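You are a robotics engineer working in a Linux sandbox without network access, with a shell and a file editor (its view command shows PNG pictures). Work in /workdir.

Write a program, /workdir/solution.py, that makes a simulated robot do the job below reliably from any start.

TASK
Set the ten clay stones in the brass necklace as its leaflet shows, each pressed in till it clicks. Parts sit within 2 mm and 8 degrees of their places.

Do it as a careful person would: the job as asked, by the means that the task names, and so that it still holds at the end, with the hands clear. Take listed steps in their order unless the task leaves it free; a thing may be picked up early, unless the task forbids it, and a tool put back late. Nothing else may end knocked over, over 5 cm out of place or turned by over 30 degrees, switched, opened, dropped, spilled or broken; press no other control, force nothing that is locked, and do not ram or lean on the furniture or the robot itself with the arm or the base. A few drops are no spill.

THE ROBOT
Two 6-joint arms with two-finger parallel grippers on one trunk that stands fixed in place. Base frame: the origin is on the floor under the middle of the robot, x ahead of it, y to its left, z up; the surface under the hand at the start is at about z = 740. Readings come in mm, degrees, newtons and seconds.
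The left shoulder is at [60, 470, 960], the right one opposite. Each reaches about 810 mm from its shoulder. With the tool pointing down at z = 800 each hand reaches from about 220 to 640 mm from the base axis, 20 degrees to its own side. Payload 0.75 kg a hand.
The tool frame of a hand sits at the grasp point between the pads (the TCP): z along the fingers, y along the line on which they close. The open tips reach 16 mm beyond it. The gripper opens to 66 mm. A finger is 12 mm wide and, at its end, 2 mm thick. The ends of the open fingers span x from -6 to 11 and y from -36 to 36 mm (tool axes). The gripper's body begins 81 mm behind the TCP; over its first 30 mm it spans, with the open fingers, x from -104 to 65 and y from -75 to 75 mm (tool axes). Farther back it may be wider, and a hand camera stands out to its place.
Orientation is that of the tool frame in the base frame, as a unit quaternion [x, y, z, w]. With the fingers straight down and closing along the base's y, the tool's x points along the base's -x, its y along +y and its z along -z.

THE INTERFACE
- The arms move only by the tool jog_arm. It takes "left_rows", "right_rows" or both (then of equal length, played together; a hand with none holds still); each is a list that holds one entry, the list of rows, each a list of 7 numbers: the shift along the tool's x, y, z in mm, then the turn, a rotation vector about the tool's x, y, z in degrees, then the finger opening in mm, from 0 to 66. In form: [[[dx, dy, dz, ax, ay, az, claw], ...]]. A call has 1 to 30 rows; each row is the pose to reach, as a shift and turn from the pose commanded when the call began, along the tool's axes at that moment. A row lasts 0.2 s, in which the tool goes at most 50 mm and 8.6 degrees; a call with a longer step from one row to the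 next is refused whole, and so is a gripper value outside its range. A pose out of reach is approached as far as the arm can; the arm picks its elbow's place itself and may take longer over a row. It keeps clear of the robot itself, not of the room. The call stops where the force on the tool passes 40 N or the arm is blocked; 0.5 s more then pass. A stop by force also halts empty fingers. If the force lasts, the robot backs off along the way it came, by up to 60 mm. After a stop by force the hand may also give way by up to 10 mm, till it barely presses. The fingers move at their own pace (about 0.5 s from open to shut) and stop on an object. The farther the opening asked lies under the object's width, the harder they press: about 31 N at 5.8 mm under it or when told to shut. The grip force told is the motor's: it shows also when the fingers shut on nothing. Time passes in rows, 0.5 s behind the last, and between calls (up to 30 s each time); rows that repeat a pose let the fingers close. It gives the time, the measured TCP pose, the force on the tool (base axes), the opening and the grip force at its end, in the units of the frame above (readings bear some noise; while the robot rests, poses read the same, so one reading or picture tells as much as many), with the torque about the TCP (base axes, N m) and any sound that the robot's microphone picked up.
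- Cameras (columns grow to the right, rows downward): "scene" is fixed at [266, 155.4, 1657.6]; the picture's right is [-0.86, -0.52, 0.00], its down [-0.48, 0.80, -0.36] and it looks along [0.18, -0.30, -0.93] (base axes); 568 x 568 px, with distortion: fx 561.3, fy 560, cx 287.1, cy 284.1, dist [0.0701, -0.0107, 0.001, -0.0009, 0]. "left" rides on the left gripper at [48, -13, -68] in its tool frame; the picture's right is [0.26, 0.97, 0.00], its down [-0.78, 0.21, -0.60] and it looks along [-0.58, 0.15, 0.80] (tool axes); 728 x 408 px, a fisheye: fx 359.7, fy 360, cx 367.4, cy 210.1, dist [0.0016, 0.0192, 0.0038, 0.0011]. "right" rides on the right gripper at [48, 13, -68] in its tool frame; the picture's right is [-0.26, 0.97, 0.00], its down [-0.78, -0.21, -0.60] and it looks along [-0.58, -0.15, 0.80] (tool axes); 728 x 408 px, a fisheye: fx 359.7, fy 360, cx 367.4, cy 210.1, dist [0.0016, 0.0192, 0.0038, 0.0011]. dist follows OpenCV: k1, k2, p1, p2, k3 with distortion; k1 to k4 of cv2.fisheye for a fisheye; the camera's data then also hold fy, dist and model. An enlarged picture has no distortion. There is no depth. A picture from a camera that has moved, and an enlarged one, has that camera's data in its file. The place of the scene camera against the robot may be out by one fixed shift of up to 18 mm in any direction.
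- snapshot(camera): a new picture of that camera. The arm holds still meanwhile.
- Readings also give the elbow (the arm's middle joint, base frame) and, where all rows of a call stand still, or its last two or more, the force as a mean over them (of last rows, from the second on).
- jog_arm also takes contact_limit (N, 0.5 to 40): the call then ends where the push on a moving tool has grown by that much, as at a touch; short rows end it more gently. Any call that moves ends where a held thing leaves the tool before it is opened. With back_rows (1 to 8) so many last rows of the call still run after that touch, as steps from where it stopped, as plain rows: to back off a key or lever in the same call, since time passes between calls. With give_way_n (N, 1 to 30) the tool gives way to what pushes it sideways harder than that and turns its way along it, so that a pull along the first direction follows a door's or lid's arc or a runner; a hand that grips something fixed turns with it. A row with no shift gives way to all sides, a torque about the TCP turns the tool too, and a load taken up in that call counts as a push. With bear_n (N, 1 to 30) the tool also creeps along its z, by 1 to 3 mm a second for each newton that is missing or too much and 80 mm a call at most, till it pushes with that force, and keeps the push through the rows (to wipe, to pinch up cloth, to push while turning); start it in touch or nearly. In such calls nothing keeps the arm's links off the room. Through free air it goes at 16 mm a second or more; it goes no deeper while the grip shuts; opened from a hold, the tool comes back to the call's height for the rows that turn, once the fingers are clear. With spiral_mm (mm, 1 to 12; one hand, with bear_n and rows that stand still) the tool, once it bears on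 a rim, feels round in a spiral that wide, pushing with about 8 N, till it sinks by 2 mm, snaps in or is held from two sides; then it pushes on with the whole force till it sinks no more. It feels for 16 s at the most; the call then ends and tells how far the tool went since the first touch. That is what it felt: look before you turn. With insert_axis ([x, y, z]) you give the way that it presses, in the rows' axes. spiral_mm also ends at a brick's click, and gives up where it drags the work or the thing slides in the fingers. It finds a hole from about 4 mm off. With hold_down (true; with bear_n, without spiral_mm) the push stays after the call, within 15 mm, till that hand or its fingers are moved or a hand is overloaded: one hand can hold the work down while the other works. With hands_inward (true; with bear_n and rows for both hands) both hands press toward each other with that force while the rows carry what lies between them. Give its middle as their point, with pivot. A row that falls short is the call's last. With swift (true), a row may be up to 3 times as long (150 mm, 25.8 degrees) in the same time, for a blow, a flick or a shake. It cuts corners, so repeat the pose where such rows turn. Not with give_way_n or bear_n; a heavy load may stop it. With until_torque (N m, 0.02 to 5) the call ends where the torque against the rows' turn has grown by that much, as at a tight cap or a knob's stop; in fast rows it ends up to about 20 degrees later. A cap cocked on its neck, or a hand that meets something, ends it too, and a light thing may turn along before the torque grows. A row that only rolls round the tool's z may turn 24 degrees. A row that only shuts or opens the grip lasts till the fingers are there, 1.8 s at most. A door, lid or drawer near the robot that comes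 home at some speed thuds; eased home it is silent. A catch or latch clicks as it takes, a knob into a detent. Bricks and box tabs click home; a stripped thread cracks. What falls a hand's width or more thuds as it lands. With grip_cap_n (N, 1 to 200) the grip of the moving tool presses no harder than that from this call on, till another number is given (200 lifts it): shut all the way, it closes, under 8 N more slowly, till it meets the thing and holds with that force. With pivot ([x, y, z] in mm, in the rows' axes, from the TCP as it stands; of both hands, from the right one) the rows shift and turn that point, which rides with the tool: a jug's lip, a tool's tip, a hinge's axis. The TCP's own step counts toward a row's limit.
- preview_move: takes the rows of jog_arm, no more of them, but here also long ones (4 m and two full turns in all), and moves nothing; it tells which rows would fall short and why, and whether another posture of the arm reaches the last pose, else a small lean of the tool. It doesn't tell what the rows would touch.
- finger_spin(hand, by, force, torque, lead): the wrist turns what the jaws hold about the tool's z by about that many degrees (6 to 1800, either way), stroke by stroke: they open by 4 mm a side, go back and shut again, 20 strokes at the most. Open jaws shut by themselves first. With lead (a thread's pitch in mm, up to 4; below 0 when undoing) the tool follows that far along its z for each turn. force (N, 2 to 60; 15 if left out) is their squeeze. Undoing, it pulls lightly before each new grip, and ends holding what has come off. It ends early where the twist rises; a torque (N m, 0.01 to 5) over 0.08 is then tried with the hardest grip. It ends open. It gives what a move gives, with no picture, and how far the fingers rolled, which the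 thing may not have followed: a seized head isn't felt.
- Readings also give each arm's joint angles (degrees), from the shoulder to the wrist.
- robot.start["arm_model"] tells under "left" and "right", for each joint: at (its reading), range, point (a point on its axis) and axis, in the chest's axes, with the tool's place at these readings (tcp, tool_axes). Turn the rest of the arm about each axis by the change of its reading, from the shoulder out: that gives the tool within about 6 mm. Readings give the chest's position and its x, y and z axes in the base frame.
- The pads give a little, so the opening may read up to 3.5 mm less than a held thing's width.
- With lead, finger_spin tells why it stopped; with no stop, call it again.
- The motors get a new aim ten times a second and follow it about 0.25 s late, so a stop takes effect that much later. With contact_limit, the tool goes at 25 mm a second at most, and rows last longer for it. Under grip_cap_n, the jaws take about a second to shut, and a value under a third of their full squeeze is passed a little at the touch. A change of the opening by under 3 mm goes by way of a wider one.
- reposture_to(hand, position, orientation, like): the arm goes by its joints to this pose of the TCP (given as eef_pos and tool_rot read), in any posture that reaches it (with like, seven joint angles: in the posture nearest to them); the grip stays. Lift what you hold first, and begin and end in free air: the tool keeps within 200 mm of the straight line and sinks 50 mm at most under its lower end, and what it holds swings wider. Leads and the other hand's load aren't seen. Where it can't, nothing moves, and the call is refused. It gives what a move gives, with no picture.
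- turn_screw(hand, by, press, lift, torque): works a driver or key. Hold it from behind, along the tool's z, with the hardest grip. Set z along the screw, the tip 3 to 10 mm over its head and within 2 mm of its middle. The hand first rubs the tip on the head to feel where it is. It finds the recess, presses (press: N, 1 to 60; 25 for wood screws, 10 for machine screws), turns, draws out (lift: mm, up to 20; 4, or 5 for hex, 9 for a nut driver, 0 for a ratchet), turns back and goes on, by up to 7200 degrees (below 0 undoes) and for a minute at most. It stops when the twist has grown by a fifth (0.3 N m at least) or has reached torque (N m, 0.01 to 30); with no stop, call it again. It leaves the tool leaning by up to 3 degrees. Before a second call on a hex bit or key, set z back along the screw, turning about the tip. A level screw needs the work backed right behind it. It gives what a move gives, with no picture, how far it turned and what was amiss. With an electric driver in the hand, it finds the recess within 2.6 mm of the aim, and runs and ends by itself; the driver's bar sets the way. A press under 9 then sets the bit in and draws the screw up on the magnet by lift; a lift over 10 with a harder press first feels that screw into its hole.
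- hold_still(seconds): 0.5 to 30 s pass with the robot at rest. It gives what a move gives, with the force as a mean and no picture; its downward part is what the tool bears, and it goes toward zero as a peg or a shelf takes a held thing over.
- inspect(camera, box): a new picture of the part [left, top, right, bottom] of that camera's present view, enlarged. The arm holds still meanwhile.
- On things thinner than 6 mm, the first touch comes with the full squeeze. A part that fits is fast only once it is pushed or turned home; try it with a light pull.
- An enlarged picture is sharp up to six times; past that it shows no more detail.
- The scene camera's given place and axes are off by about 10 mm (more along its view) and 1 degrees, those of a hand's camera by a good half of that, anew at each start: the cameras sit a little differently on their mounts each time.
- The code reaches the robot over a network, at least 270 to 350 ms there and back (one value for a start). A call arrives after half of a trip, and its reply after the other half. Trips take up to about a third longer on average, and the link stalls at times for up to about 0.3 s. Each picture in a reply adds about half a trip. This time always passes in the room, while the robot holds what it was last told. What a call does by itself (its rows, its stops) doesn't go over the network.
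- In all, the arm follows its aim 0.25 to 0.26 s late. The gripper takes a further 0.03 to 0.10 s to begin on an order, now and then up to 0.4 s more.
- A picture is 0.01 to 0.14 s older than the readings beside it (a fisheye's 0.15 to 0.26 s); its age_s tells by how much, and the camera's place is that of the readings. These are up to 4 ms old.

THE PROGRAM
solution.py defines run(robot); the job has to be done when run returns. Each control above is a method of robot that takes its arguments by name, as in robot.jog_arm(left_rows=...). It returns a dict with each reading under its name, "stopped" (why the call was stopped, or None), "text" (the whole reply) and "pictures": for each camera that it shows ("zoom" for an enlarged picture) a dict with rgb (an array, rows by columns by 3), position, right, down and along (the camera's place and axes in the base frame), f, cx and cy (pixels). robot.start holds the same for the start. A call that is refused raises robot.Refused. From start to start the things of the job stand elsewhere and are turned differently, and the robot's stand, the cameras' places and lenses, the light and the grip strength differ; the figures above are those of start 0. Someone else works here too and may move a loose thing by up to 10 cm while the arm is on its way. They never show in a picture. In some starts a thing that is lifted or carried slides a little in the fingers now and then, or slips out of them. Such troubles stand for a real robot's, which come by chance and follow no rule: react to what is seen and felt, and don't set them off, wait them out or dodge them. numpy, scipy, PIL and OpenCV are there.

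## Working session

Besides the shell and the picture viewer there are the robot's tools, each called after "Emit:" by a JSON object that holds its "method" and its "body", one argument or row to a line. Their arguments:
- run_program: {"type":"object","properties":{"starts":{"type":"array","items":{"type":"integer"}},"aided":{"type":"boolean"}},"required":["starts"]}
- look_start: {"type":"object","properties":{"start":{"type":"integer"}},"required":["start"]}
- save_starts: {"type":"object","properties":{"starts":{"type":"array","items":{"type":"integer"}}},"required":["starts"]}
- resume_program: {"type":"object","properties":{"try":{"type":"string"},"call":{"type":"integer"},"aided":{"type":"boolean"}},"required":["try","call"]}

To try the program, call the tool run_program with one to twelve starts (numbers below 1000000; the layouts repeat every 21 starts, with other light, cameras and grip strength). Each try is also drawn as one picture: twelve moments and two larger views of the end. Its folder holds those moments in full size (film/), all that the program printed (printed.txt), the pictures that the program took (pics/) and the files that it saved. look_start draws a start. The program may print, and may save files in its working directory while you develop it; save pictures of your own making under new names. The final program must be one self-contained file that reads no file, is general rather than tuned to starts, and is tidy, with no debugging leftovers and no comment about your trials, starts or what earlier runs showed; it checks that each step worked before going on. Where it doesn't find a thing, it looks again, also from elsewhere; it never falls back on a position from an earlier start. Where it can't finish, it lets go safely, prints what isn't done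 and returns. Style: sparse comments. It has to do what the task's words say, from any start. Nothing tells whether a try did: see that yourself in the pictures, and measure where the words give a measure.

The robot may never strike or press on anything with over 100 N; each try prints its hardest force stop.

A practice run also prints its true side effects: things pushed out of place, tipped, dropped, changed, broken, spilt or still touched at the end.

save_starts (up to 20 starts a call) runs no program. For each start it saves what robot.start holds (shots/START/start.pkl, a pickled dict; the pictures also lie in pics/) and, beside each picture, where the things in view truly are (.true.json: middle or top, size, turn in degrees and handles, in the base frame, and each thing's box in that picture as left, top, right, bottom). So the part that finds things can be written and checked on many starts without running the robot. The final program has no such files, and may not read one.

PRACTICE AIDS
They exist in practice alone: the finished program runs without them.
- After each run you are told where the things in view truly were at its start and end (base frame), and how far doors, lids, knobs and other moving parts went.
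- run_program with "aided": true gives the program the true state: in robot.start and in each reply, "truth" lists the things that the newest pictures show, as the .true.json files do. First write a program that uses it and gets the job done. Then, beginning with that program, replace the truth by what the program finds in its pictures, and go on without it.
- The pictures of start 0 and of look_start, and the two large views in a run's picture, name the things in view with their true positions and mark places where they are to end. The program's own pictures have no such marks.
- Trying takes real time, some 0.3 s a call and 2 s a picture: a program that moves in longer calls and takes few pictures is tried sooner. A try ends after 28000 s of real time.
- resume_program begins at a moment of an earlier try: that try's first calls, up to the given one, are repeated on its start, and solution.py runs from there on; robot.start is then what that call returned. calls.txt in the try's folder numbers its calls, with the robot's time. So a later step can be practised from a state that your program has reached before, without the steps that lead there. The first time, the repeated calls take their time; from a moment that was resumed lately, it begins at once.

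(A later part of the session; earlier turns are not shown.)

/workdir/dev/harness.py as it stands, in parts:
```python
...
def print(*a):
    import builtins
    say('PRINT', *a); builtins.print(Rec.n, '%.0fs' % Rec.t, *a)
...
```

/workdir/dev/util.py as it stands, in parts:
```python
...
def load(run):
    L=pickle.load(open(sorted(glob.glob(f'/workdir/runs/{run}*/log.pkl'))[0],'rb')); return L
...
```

```bash
cd /workdir; cat parts/40_arm.py; cat parts/70_bench.py
```

```text
def turned(axis, degrees):
    """Rotation matrices about y (axis 1) or z (axis 2), for any array of angles."""
    cos, sin = np.cos(np.radians(degrees)), np.sin(np.radians(degrees))
    a, b = (axis + 1) % 3, (axis + 2) % 3
    matrix = np.zeros(np.shape(degrees) + (3, 3))
    matrix[..., axis, axis] = 1
    matrix[..., a, a], matrix[..., b, b], matrix[..., a, b], matrix[..., b, a] = cos, cos, -sin, sin
    return matrix


def tool_pose(position, yaw, pitch=0.0):
    """Fingers down; the camera looks toward yaw, and a pitch below zero leans the tips that way."""
    axes = turned(2, yaw) @ turned(1, 180.0 + np.asarray(pitch))
    pose = np.zeros(axes.shape[:-2] + (4, 4))
    pose[..., :3, :3], pose[..., :3, 3], pose[..., 3, 3] = axes, position, 1
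    return pose


HAND_SIDE = np.array([(-113, 25, -115), (-103, 25, -92), (-80, 25, -135), (25, 75, -81), (-25, 75, -81), (65, 20, -72)])
HAND_BODY = np.vstack([HAND_SIDE, HAND_SIDE * (1, -1, 1)])
FINGER_REACH = np.array([(0, 38, 16), (0, -38, 16)])
TRUNK_X, TRUNK_TOP, LEAFLET_LEAN = 188.0, 853.0, 0.52
WIDE, MIDDLE, NARROW = (160, 0, 568, 408), (200, 0, 528, 328), (225, 30, 505, 310)


def body_points(pose, body=HAND_BODY):
    return np.einsum('...ij,kj->...ki', pose[..., :3, :3], body) + pose[..., None, :3, 3]


def forward_reach(pose):
    """How far ahead the foot of the leaning leaflet must be for the hand to stay off it."""
    body = body_points(pose)
    aside = abs(body[..., 1] - pose[..., None, 1, 3])
    return (body[..., 0] - LEAFLET_LEAN * (body[..., 2] - TABLE) + 0.23 * aside).max(-1)


def trunk_overlap(pose):
    body = body_points(pose, np.vstack([HAND_BODY, FINGER_REACH]))
    return np.clip(np.minimum(TRUNK_X - body[..., 0], TRUNK_TOP - body[..., 2]).max(-1), 0, None)


class Arm:
    """One arm: its kinematics, the errors of its readings and the slack that friction leaves in its joints."""

    # Offsets of the six joints, then a shift and turn of the base, then of the tool.
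    ERRORS = (0.5, 0.5, 0.5, 3, 3, 3, 8, 8, 5, 0.4, 0.4, 0.4, 1.5, 1, 1.5, 0.2, 0.3, 0.2)
    SLACK = np.array([(-0.13, -2.2, -0.4, -0.16, -0.16, -0.16), (0.13, 0.0, 0.4, 0.16, 0.16, 0.16)])
    STIFFNESS = np.array([3.3, 4.0, 3.9, 0.3, 2.5, 0.3])  # N m per degree
    SHOULDER_END = 69.3
    WORK_CENTRE = frame((450, -50, PAD))

    def __init__(self, robot, side, clicks):
        self.robot, self.side, self.sign, self.clicks = robot, side, 1 if side == 'left' else -1, clicks
        model = robot.start['arm_model'][side]
        points = np.array(model['point'])
        upper = points[3] - points[1]
        self.shoulder = points[1] + robot.start['chest position']
        self.upper, self.fore, self.hand = norm(upper), norm(points[5] - points[3]), norm(model['tcp'] - points[5])
        outward = np.cross(model['axis'][1], (0, 0, 1))
        self.bend = np.degrees(np.arctan2(upper @ outward, upper[2])) - model['at'][1]
        self.take(robot.start)
        self.given_mount = inv(self.fk(self.joints)) @ picture_pose(robot.start['pictures'][side])
        self.mount, self.gain, self.errors = None, np.ones(3, 'f4'), np.zeros(len(self.ERRORS))
        self.aim, self.opening = self.joints.copy(), 66.0
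        self.slack, self.drift, self.heading, self.moved = self.SLACK.copy(), np.zeros(6), np.ones(6, int), np.zeros(6)
        self.fence, self.midline = 510.0, self.WORK_CENTRE[1, 3]

    def take(self, reply):
        pose = frame(reply[self.side + '_eef_pos'])
        pose[:3, :3] = Rotation.from_quat(reply[self.side + '_tool_rot']).as_matrix()
        self.joints, self.width = self.ik(pose), reply[self.side + '_gripper_width']
        self.push = reply[self.side + '_wrist_force'][2]
        self.clicks += re.findall('snap|pop', reply.get('heard') or '')
        self.reply = reply  #dev
        if reply.get('heard') or reply['stopped']: say('   !!', reply.get('heard'), reply['stopped'], reply['text'][:400] if reply['stopped'] else '')  #dev

    def fk(self, q):
        waist = turned(2, q[0])
        forearm = waist @ turned(1, q[1] + q[2])
        pose = np.eye(4)
        pose[:3, :3] = forearm @ turned(2, q[3]) @ turned(1, q[4]) @ turned(2, q[5])
        pose[:3, 3] = (self.shoulder + self.upper * (waist @ turned(1, q[1] + self.bend))[:, 2]
                       + self.fore * forearm[:, 2] + self.hand * pose[:3, 2])
        return pose

    def wrist(self, pose):
        return pose[..., :3, 3] - self.hand * pose[..., :3, 2] - self.shoulder

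    def ik(self, pose):
        """Elbow-up joint angles, for one pose or an array of them."""
        wrist = self.wrist(pose)
        reach = np.clip(norm(wrist, axis=-1), 100, self.upper + self.fore - 2)
        slope = np.degrees(np.arctan2(norm(wrist[..., :2], axis=-1), wrist[..., 2]))
        waist = np.degrees(np.arctan2(wrist[..., 1], wrist[..., 0]))
        upper, fore = (np.degrees(np.arccos((a * a + reach ** 2 - b * b) / (2 * a * reach)))
                       for a, b in ((self.upper, self.fore), (self.fore, self.upper)))
        hand = np.swapaxes(turned(2, waist) @ turned(1, slope + fore), -1, -2) @ pose[..., :3, :3]
        angles = (np.arctan2(hand[..., 1, 2], hand[..., 0, 2]), np.arccos(np.clip(hand[..., 2, 2], -1, 1)),
                  np.arctan2(hand[..., 2, 1], -hand[..., 2, 0]))
        return np.stack([waist, slope - upper - self.bend, upper + fore + self.bend, *np.degrees(angles)], axis=-1)

    def true_pose(self, q, errors=None):
        errors = self.errors if errors is None else errors
        base = self.WORK_CENTRE @ screw(errors[6:12]) @ inv(self.WORK_CENTRE)
        return base @ self.fk(q + errors[:6]) @ screw(errors[12:])

    def nominal(self, pose):
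        base = self.WORK_CENTRE @ screw(self.errors[6:12]) @ inv(self.WORK_CENTRE)
        return inv(base) @ pose @ inv(screw(self.errors[12:]))

    def joints_for(self, pose):
        return self.ik(self.nominal(pose)) - self.errors[:6]

    @property
    def pose(self):
        return self.true_pose(self.joints)

    def jacobian(self, q, point):
        """Shift of a point of the tool and turn of the tool, per degree of each joint."""
        here = self.true_pose(q) @ frame(point)
        moved = [self.true_pose(q + 0.01 * each) @ frame(point) for each in np.eye(6)]
        return np.array([np.r_[(m - here)[:3, 3], unscrew(m @ inv(here))[3:]] for m in moved]).T / 0.01

    def step(self, q, goal, point, heavy):
        """The step of the wrist and of the chosen heavy joints that best brings the tool to the goal, and its miss."""
        pose, weights = self.true_pose(q), np.array([1, 1, 0.7, 0.6, 0.6, 0.5])
        miss = np.r_[apply(goal, point) - apply(pose, point), unscrew(goal @ inv(pose))[3:]] * weights
        slopes = self.jacobian(q, point) * weights[:, None] * np.r_[heavy, 1, 1, 1]
        step = np.linalg.solve(slopes.T @ slopes + 0.01 * np.eye(6), slopes.T @ miss)
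        return step, norm(slopes @ step - miss)

    def in_range(self, q):
        """Where the shoulder would pass its end, the hand leans so that the fingertips still get there."""
        if q[1] > self.SHOULDER_END:
            goal, q = self.true_pose(q), np.r_[q[0], self.SHOULDER_END, q[2] + 1.8 * (q[1] - self.SHOULDER_END), q[3:]]
            for _ in range(3):
                q += self.step(q, goal, (0, 0, 16), (1, 0, 1))[0]
        return q

    def play(self, aims, holds=1):
        """Commands the joint angles one after the other."""
        steps, last = [], self.aim
        for aim in aims:
            leap = unscrew(inv(self.fk(last)) @ self.fk(aim))
            count = int(max(norm(leap[:3]) / 42, norm(leap[3:]) / 7.8)) + 1
            steps += list(np.linspace(last, aim, count + 1)[1:])
            last = aim
        steps += [last] * holds
        for first in range(0, len(steps), 21):
            back, batch = inv(self.fk(self.aim)), steps[first:first + 21]
            rows = [unscrew(back @ self.fk(q)).tolist() + [self.opening] for q in batch]
            reply = self.robot.jog_arm(**{self.side + '_rows': [rows]})
            self.take(reply)
            if reply['stopped']:
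                self.aim, self.moved = self.joints.copy(), np.zeros(6)
                raise Trouble(f'the {self.side} arm was stopped ({reply["stopped"]})')
            self.aim = batch[-1]
            if 'out of reach' in reply['text']:
                self.aim, self.moved = self.joints + self.slack[self.heading, range(6)], np.zeros(6)
                say('SHORT', reply['text'][:300])  #dev
                if norm((self.fk(last) - self.fk(self.joints))[:3, 3]) > 35:
                    raise Trouble(f'the {self.side} arm fell short')
                return

    def follow(self, path, free=True):
        """Goes through the joint angles, leading each joint by the slack for the way it turns.

        A move that may end in contact is held longer, since clicks are heard only during a call.
        """
        self.learn_slack()
        start, last, aims = self.joints, self.joints.copy(), []
        aim, path = self.aim, [self.in_range(q) for q in path]
        for q in path:
            moves = abs(q - last) > 0.025
            self.heading = np.where(moves, q > last, self.heading)
            last = np.where(moves, q, last)
            aim = np.where(moves, q + self.slack[self.heading, range(6)], aim)
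            aims.append(aim)
        self.moved = free * abs(np.array(path) - start).max(0)
        self.play(aims, holds=1 if free else 4)
        note('follow', self.side, start, np.array(path), self.aim, self.joints, self.heading, self.slack, free)  #dev

    def learn_slack(self):
        """Corrects the slack by how far the joints that last moved freely came to rest from their aims.

        Short moves may have been blocked, so they can take it only so far from what the last long move showed.
        """
        edge, usual = self.slack[self.heading, range(6)], self.SLACK[self.heading, range(6)]
        lag = (self.moved > 0.025) * np.clip(self.aim - self.joints - edge, -1.3, 1.3)
        self.drift = np.where(self.moved > 3, edge + 0.7 * lag - usual, self.drift)
        edge = np.clip(edge + 0.7 * lag, usual + self.drift - 1.8, usual + self.drift + 1.8)
        width = np.ptp(self.slack, axis=0) + 0.25 * lag * (2 * self.heading - 1)
        width = np.clip(width, *np.outer((0.6, 1.8), np.ptp(self.SLACK, axis=0)))
        self.slack = np.array([edge - self.heading * width, edge + (1 - self.heading) * width])
        self.moved = np.zeros(6)

    def nudge(self, goal, point, free=True):
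        """A small, exact move of a point of the tool, by as few of the heavy joints as will do."""
        choices = []
        for heavy in np.ndindex(2, 2, 2):
            step, miss = self.step(self.joints, goal, point, heavy)
            if step[1] <= 0 or self.joints[1] < self.SHOULDER_END:
                choices.append((miss ** 2 + np.dot(heavy, (0.5, 0.2 if step[1] > 0 else 6, 0.6)), step))
        self.follow([self.joints + min(choices, key=lambda choice: choice[0])[1]], free)

    def lean(self, force, point):
        """Leads the joints so that a point of the tool presses straight down by so much more."""
        self.learn_slack()
        torques = -np.degrees(self.jacobian(self.joints, point)[2]) / 1000 * force
        self.play([self.aim + torques / self.STIFFNESS], holds=2)

    def line(self, start, pose, pace):
        """Joint angles for a straight move of the tips that keeps the hand off the leaflet and the trunk."""
        end, first = self.joints_for(pose), self.true_pose(start)
        count = int(max(norm((pose - first)[:3, 3]) / pace, abs(end - start).max() / 5)) + 1
        fences = [max(self.fence, forward_reach(each)) for each in (first, pose)]
        path = []
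        for share in np.arange(1, count) / count:
            share = (share + (1 - np.cos(np.pi * share)) / 2) / 2
            between = self.true_pose(start + share * (end - start))
            between[:3, 3] = (first + share * (pose - first))[:3, 3]
            between[0, 3] -= max(forward_reach(between) - np.interp(share, (0, 1), fences), 0)
            between[[0, 2], 3] += trunk_overlap(between)
            path.append(self.joints_for(between))
        return path + [end]

    def move(self, *poses, pace=28):
        path = [self.joints]
        for pose in poses:
            path += self.line(path[-1], pose, pace)
        self.follow(path[1:])

    def travel(self, pose, height=PAD + 55):
        """Goes up to the given height, across, and down to the pose."""
        here = self.pose
        height = max(height, pose[2, 3] + 14)
        up = [raised(here, height - here[2, 3])] if here[2, 3] < height - 8 else []
        self.move(*up, raised(pose, height - pose[2, 3]), pose)

    def grip(self, opening):
        self.opening = float(opening)
        self.play([])

    def look(self, box=WIDE):
        view = View(self.robot.inspect(camera=self.side, box=list(box))['pictures']['zoom'], self)
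        self.joints = view.joints
        note('look', self.side, self.joints, self.errors, self.mount, self.gain, self.width, self.aim)  #dev
        return view

    def find_mount(self):
        """Finds the camera's true place on the hand from the outline of the fingers."""
        edges = []
        for opening in (24, 62):
            self.grip(opening)
            edges.append(finger_edges(self.look()))
        covariance, reaches = spread(6, 6, 6, 0.7, 0.7, 0.7), (50, 35, 22, 14, 8, 4, 2, 2)
        tries = [Fit(edges, inv(frame(shift) @ self.given_mount), covariance, reaches)
                 for shift in ((4, 0, 0), (-4, 0, 0), (12, 0, 0), (4, 8, 0), (4, -8, 0), (4, 0, 8), (4, 0, -8))]
        best = max(tries, key=lambda fit: fit.matched)
        if best.share < 0.6:
            return False
        self.mount = inv(best.pose)
        self.gain *= TABLE_COLOUR / edges[-1].view.table_colour()
        return True


PAD_EDGE = resample(*[PAD_HALF * np.array([(1, 1), (-1, 1), (-1, -1), (1, -1)])] * 2, 200)
BRASS = np.vstack([RING] + [cup for cup, _ in CUPS])
SURVEY = ((-90, 225), (100, 225))
WIDER_SURVEY = ((-160, 70), (160, 70), (0, 40), (-170, 200), (170, 200), (0, 200), (-120, 330), (120, 330), (0, 330))
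SPARE_STANDS = ((340, 30), (340, -30), (260, 60), (260, -60), (380, 0))


class Stone:
    def __init__(self, kind, pose):
        self.kind, self.pose = kind, pose
        self.jammed, self.grip_lift, self.bad_yaws = False, 0.0, []

    @property
    def place(self):
        return apply(self.pose, self.kind.middle)

    def seen_at(self, pose):
        turn = yaw_of(self.pose) - yaw_of(pose)
        self.pose = pose @ level(0, 0, 0, turn - wrap(turn, self.kind.period))


class Bench:
    """What is known about the things on the table, and the looking that keeps it up to date."""

    def __init__(self, robot):
        self.clicks = []
        self.arms = [Arm(robot, side, self.clicks) for side in ('left', 'right')]
        self.necklace = Necklace(self.arms)
        self.pad, self.busy = None, self.arms[1]
        self.loose, self.missed, self.last_place = [], [], {}

    def clicked(self, since):
        """Whether a click that still holds was heard after so many sounds."""
        return self.clicks[since:][-1:] == ['snap']

    def park(self):
        self.busy.travel(tool_pose((300, 430 * self.busy.sign, 900), -20 * self.busy.sign), PAD + 90)

    def use(self, arm):
        if self.busy is not arm:
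            self.park()
        self.busy = arm
        return arm

    def prepare(self):
        """Calibrates both arms on their fingers and on the necklace, and looks for the stones."""
        for arm in self.arms:
            self.use(arm)
            for shift in (0, 50, -50):
                arm.travel(tool_pose((370 + shift, 290 * arm.sign - 65, 880), -10 * arm.sign + shift))
                if arm.find_mount():
                    break
            else:
                raise Trouble(f'the {arm.side} fingers were not found in their camera')
            self.find_necklace(((305, 0), (210, -40), (210, 45)))
            if self.pad is None:
                self.pad = self.necklace.pose
            self.survey([(x, y * arm.sign) for x, y in SURVEY], lambda: len(self.loose) >= len(SETTINGS), arms=[arm])

    def view_necklace(self, distance, turn, held=None):
        """Looks for the necklace from a stand, past the body of a held stone. Gives the view and the fit."""
        arm = self.busy
        arm.travel(vantage([arm], self.necklace.pose[:3, 3], distance, turn)[1])
        view = arm.look()
        fit = self.necklace.measure(view, held, search=True)
        say('necklace', arm.side, fit and (fit.matched, round(fit.share, 2)), self.necklace.place)  #dev
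        if fit:
            self.necklace.learn(view, fit)
            for each in self.arms:
                each.fence, each.midline = (self.necklace.pose if self.pad is None else self.pad)[:2, 3] + (132, 0)
        return view, fit

    def find_necklace(self, stands, held=None):
        """Measures the necklace from as many stands (distance, turn) as given, with more stands to spare."""
        wanted = len(stands)
        for stand in stands + SPARE_STANDS:
            wanted -= bool(self.view_necklace(*stand, held)[1])
            if not wanted:
                return
        raise Trouble('the necklace was not found')

    def is_set(self, kind, pose):
        place = (inv(self.necklace.pose) @ pose)[:2, 3]
        return any(SETTINGS[index][0] is kind and norm(place - spot[:2, 3]) < kind.radius
                   for index, spot in self.necklace.filled.items())

    def note_stones(self, view, centre, half):
        """Enters the loose stones that the view shows around a place in the list, and gives them."""
        ground, seen = Ground(view, centre, half, TABLE + 6), []
        for kind in KINDS:
            if all(index in self.necklace.filled for index in settings_for(kind)):
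                continue
            for pose in ground.stones(kind, self.pad, self.necklace.pose):
                if self.is_set(kind, pose):
                    continue
                known = [stone for stone in self.loose
                         if stone.kind is kind and norm((stone.pose - pose)[:2, 3]) < kind.radius + 6]
                if not known:
                    known = [Stone(kind, pose)]
                    self.loose += known
                known[0].seen_at(pose)
                seen.append(known[0])
        self.loose = [stone for stone in self.loose if stone in seen or all(
            norm((stone.place - other.place)[:2]) > 0.6 * (stone.kind.radius + other.kind.radius) for other in seen)]
        say('stones', [(s.kind.name[:5], *np.r_[s.pose[:3, 3], yaw_of(s.pose), tilt_of(s.pose)].round(1).tolist()) for s in seen])  #dev
        return seen

    def forget(self, stone):
        self.loose = [each for each in self.loose if each is not stone]
        self.missed.append(stone)
        self.last_place[stone.kind] = stone.place

    def misses(self, stone):
        """How often a stone like this one was not found at its place on a closer look."""
        return sum(each.kind is stone.kind and norm((each.place - stone.place)[:2]) < 12 for each in self.missed)

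    def survey(self, places, done, distance=280, turn=0.0, arms=None):
        """Looks at places, given against the pad, until done."""
        for place in places:
            if done():
                break
            point = apply(self.pad, (*place, TABLE - PAD))
            arm, pose = vantage(arms or self.arms, point, distance, turn, self.busy)
            self.use(arm).opening = 62.0
            arm.travel(pose)
            self.note_stones(arm.look(), point, 0.82 * distance)

    def stones(self, kind, wanted):
        """The loose stones of a kind. Where too few are known, it looks for more, first where one was lost."""
        def known(misses=1):
            return [stone for stone in self.loose if stone.kind is kind and self.misses(stone) <= misses]

        def enough():
            return len(known()) >= wanted
        places = np.array([(x, y * side) for side in (1, -1) for x, y in SURVEY + WIDER_SURVEY], float)
        if kind in self.last_place:
            lost = apply(inv(self.pad), self.last_place.pop(kind))[:2]
            for distance, turn in ((190, 0), (280, 0), (190, 60), (190, -60)):
                self.survey([lost], enough, distance, turn)
            places = places[np.argsort(norm(places - lost, axis=1))]
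        self.survey(places, enough)
        self.survey(places, lambda: known(np.inf), turn=60.0)
        return known() or known(np.inf)

    def obstacles(self, stone, height):
        """Outline points of what the fingers could meet when they hold the stone with its underside at a height."""
        necklace = self.necklace.pose
        bodies = [(each.kind, each.pose) for each in self.loose if each is not stone]
        bodies += [(SETTINGS[index][0], necklace @ spot) for index, spot in self.necklace.filled.items()]
        points = [apply(pose, lift(kind.outline[::10], 0)) for kind, pose in bodies]
        if height < PAD - 4:
            points.append(apply(self.pad, lift(PAD_EDGE, 0)))
        elif height < PAD + 0.8:
            points.append(apply(necklace, BRASS))
        return np.vstack(points + [np.zeros((0, 3))])[:, :2]
```

Emit:
{"method": "save_starts", "body": {
  "starts": [141,140,15,36,57,78,99,120,162,183]
}}

```text
shots/141: start.pkl, pics/000_scene.true.json, pics/000_right.true.json, pics/000_left.true.json
shots/140: start.pkl, pics/000_scene.true.json, pics/000_right.true.json, pics/000_left.true.json
shots/15: start.pkl, pics/000_scene.true.json, pics/000_right.true.json, pics/000_left.true.json
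shots/36: start.pkl, pics/000_scene.true.json, pics/000_right.true.json, pics/000_left.true.json
shots/57: start.pkl, pics/000_scene.true.json, pics/000_right.true.json, pics/000_left.true.json
shots/78: start.pkl, pics/000_scene.true.json, pics/000_right.true.json, pics/000_left.true.json
shots/99: start.pkl, pics/000_scene.true.json, pics/000_right.true.json, pics/000_left.true.json
shots/120: start.pkl, pics/000_scene.true.json, pics/000_right.true.json, pics/000_left.true.json
shots/162: start.pkl, pics/000_scene.true.json, pics/000_right.true.json, pics/000_left.true.json
shots/183: start.pkl, pics/000_scene.true.json, pics/000_right.true.json, pics/000_left.true.json
```

```bash
cd /workdir; ls shots; python3 - <<'E'
import pickle, glob, numpy as np
np.set_printoptions(precision=1, suppress=True, linewidth=200)
for d in sorted(glob.glob('shots/*'), key=lambda s:int(s.split('/')[1])):
    s=pickle.load(open(d+'/start.pkl','rb'))
    print(d.split('/')[1].rjust(4), np.array(s['left_eef_pos']), np.array(s['left_joint angles']), '|', np.array(s['right_eef_pos']), np.array(s['right_joint angles']))
s=pickle.load(open('shots/141/start.pkl','rb'))
print(s['text'])
print(s['arm_model'])
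E
```

```text
0
1
10
11
12
120
13
14
140
141
15
16
162
17
18
183
19
2
3
36
4
5
57
6
7
78
8
9
99
   0 [347.9  64.7 999.4] [54.6 29.6  0.  58.9  0.  92.3 54.6] | [ 342.4 -240.  1085. ] [39.1  1.5  0.  83.4  0.1 95.6 39. ]
   1 [353.5  10.7 974.3] [57.4 43.9  0.  38.7  0.  98.4 57.2] | [ 322.6 -362.7 1078.5] [ 22.2 -14.    0.  101.6   0.   92.7  22.1]
   2 [ 288.7   24.6 1038.1] [ 62.8  31.9   0.   47.5   0.  101.5  62.7] | [ 431.8 -381.1 1053.7] [13.4  4.7  0.  85.4  0.  90.4 13.3]
   3 [288.1 -30.9 981.4] [ 65.5  46.7   0.   32.    0.  102.2  65.5] | [ 303.3 -464.7 1011.4] [  1.2 -20.9   0.  120.5   0.   80.7   1.1]
   4 [353.2  21.2 953.5] [56.8 40.3  0.  49.2  0.  91.6 56.7] | [ 336.7 -431.9 1045.9] [  8.  -14.6   0.  108.4  -0.1  86.8   7.9]
   5 [285.9 -46.  954.1] [ 66.4  51.1   0.   28.9   0.  100.9  66.2] | [ 304.2 -406.7 1068.4] [ 14.5 -19.9   0.  108.8   0.   91.6  14.4]
   6 [287.7 -31.2 954.1] [65.5 45.1  0.  40.3  0.1 95.5 65.5] | [ 312.2 -431.1  991.4] [  8.8 -17.7   0.  121.8   0.   76.3   8.6]
   7 [345.6  77.1 997.8] [54.  26.8  0.  63.8  0.  90.2 53.9] | [ 366.7 -200.6 1042. ] [41.3 10.   0.  80.6  0.  90.1 41.2]
   8 [284.9 -52.  953.5] [ 66.7  55.    0.   21.5   0.  104.4  66.6] | [ 406.2 -433.7 1058.7] [ 6.1 -1.7  0.  92.4 -0.1 90.1  6. ]
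   9 [353.  -18.1 953.1] [ 59.   56.3   0.   19.1   0.1 105.7  58.8] | [ 404.7 -391.5 1032.5] [12.8 -0.6  0.  96.   0.  85.  12.7]
  10 [353.7  -9.6 953.7] [ 58.5  50.5   0.   30.2   0.  100.2  58.4] | [ 334.9 -302.3  993. ] [ 31.5  -5.2   0.  109.   -0.2  76.7  31.3]
  11 [353.2 -18.8 953.3] [ 59.   57.2   0.   17.2   0.  106.5  58.9] | [ 322.9 -461.7 1020.4] [  1.7 -17.2   0.  115.7   0.1  82.1   1.6]
  12 [353.4  -5.6 954.3] [58.3 48.5  0.  33.8  0.2 98.5 58.2] | [ 384.3 -394.7 1083.5] [13.1 -4.7  0.  90.9  0.  94.2 12.9]
  13 [353.9   7.3 954.1] [57.6 44.2  0.  41.9  0.  94.8 57.4] | [ 341.7 -321.2 1002.9] [ 27.8  -6.2   0.  108.1   0.1  78.5  27.6]
  14 [ 283.7   59.9 1044.3] [61.4 22.8  0.  61.3  0.1 96.6 61.3] | [ 308.7 -173.6 1066.5] [50.   5.7  0.  81.7  0.1 93.2 49.8]
  15 [288.9 -19.  954.3] [64.9 41.4  0.  47.   0.  92.4 64.7] | [ 315.9 -343.4 1021.4] [ 26.3 -13.    0.  111.5   0.   81.9  26.1]
  16 [286.  -43.4 952.9] [66.2 49.8  0.  31.6  0.  99.5 66.1] | [ 367.4 -375.9  986.4] [ 17.1  -4.9   0.  110.    0.   75.4  16.9]
  17 [ 350.5   47.6 1004.5] [55.5 34.   0.  50.5  0.  96.5 55.3] | [ 418.5 -348.6 1057.2] [18.7  4.1  0.  85.5  0.  91.  18.6]
  18 [353.9   0.3 953.8] [57.9 46.5  0.  37.8  0.1 96.6 57.8] | [ 416.5 -366.4 1076.9] [16.3  2.8  0.  83.4 -0.1 94.4 16.1]
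  19 [353.5  -4.3 954.2] [58.2 48.2  0.  34.5  0.  98.2 58.1] | [ 303.8 -337.9 1073.9] [ 28.4 -15.1   0.  103.5   0.1  92.2  28.2]
  36 [289.  -18.  953.7] [64.9 41.2  0.  47.5  0.  92.2 64.7] | [ 339.9 -373.5 1085.4] [ 19.1 -11.6   0.   97.9  -0.1  94.1  18.8]
  57 [288.4 -24.5 953.8] [65.2 43.1  0.  44.1  0.  93.8 65.1] | [ 282.4 -408.9 1081.5] [ 15.4 -23.9   0.  109.5   0.   94.8  15.2]
  78 [284.  -54.9 953.1] [ 66.9  58.3   0.   15.1   0.  107.6  66.8] | [ 311.  -372.4  992.6] [ 21.2 -15.1   0.  119.2   0.1  76.2  21. ]
  99 [286.4 -43.9 953.4] [ 66.2  50.2   0.   30.8   0.  100.   66.2] | [ 326.  -467.   999.9] [  0.7 -16.    0.  118.5  -0.1  78.    0.4]
 120 [ 290.5   -0.4 1038. ] [ 63.9  40.6   0.   32.3   0.  108.   63.9] | [ 334.4 -467.  1033.9] [  0.7 -15.4   0.  111.4  -0.1  84.5   0.4]
 140 [ 348.4   60.  1013.7] [54.9 31.1  0.  53.8  0.1 96.1 54.7] | [ 378.9 -261.  1055.7] [33.3  4.5  0.  85.3 -0.1 90.8 33.2]
 141 [352.6 -19.7 942.2] [ 59.1  61.4   0.   11.1   0.  109.6  59. ] | [ 316.8 -469.8 1050.8] [  0.1 -19.    0.  111.4  -0.1  88.1  -0.1]
 162 [285.1 -50.5 953.2] [ 66.6  53.9   0.   23.7   0.  103.3  66.5] | [ 312.4 -370.   991.5] [ 21.6 -14.6   0.  118.9   0.1  76.1  21.4]
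 183 [284.7 -54.1 953.4] [ 66.8  57.1   0.   17.4   0.  106.4  66.7] | [ 360.  -407.5 1054.1] [ 11.8  -9.6   0.  101.9  -0.1  88.2  11.6]
time_s: 0.0
left_eef_pos: [352.6, -19.7, 942.2]
left_tool_rot: [0.0, 1.0, 0.016, -0.009]
left_wrist_force: [0.0, 0.0, -0.5]
left_wrist_torque: [0.23, 0.18, 0.0]
left_gripper_width: 65.9
left_grip_force: 0.0
left_joint angles: [59.1, 61.4, 0.0, 11.1, 0.0, 109.6, 59.0]
left_elbow: [210.7, 222.0, 1051.6]
right_eef_pos: [316.8, -469.8, 1050.8]
right_tool_rot: [-0.001, 1.0, -0.001, -0.003]
right_wrist_force: [0.4, -0.4, 0.1]
right_wrist_torque: [-0.03, -0.01, -0.01]
right_gripper_width: 66.0
right_grip_force: 0.0
right_joint angles: [0.1, -19.0, 0.0, 111.4, -0.1, 88.1, -0.1]
right_elbow: [19.7, -470.9, 1264.4]
chest position: [0.3, -0.0, 959.9]
chest axes: [[1.0, 0.0, 0.0], [0.0, 1.0, 0.0], [0.0, 0.0, 1.0]]
{'left': {'at': [59.12, 61.36, 0.0, 11.13, 0.01, 109.65, 59.03], 'range': [[-175.0, 175.0], [-104.0, 70.0], [0.0, 0.0], [2.0, 178.0], [-175.0, 175.0], [-105.0, 126.0], [-175.0, 175.0]], 'point': [[60.0, 470.0, -48.0], [60.0, 470.0, 0.0], [60.0, 470.0, 0.0], [209.8, 219.5, 91.5], [307.7, 55.8, 151.7], [356.6, -26.0, 181.7], [354.6, -22.7, 77.1]], 'axis': [[0.0, 0.0, -1.0], [0.8582, 0.5132, 0.0], [0.0, 0.0, 0.0], [0.8582, 0.5132, 0.0], [-0.4895, 0.8185, -0.3008], [0.8583, 0.5132, -0.0001], [0.0193, -0.032, 0.9993]], 'slides': [False, False, False, False, False, False, False], 'tcp': [352.8, -19.6, -17.9], 'tool_axes': [[-0.9998, 0.0005, 0.0185], [0.0011, 0.9995, 0.032], [-0.0185, 0.032, -0.9993]]}, 'right': {'at': [0.07, -19.01, 0.0, 111.4, -0.06, 88.05, -0.1], 'range': [[-175.0, 175.0], [-104.0, 70.0], [0.0, 0.0], [2.0, 178.0], [-175.0, 175.0], [-105.0, 126.0], [-175.0, 175.0]], 'point': [[60.0, -470.0, -48.1], [60.0, -470.0, 0.0], [60.0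, -470.0, 0.0], [18.6, -470.0, 303.0], [218.4, -469.8, 294.7], [318.3, -469.7, 290.5], [317.5, -469.8, 185.8]], 'axis': [[0.0, 0.0, 1.0], [-0.0012, 1.0, 0.0], [0.0, 0.0, 0.0], [-0.0012, 1.0, 0.0], [0.9991, 0.0012, -0.0417], [-0.0012, 1.0, -0.0011], [-0.0078, -0.0011, -1.0]], 'slides': [False, False, False, False, False, False, False], 'tcp': [316.9, -469.9, 90.8], 'tool_axes': [[-1.0, -0.0021, 0.007], [-0.0021, 1.0, -0.001], [-0.007, -0.0011, -1.0]]}}
```

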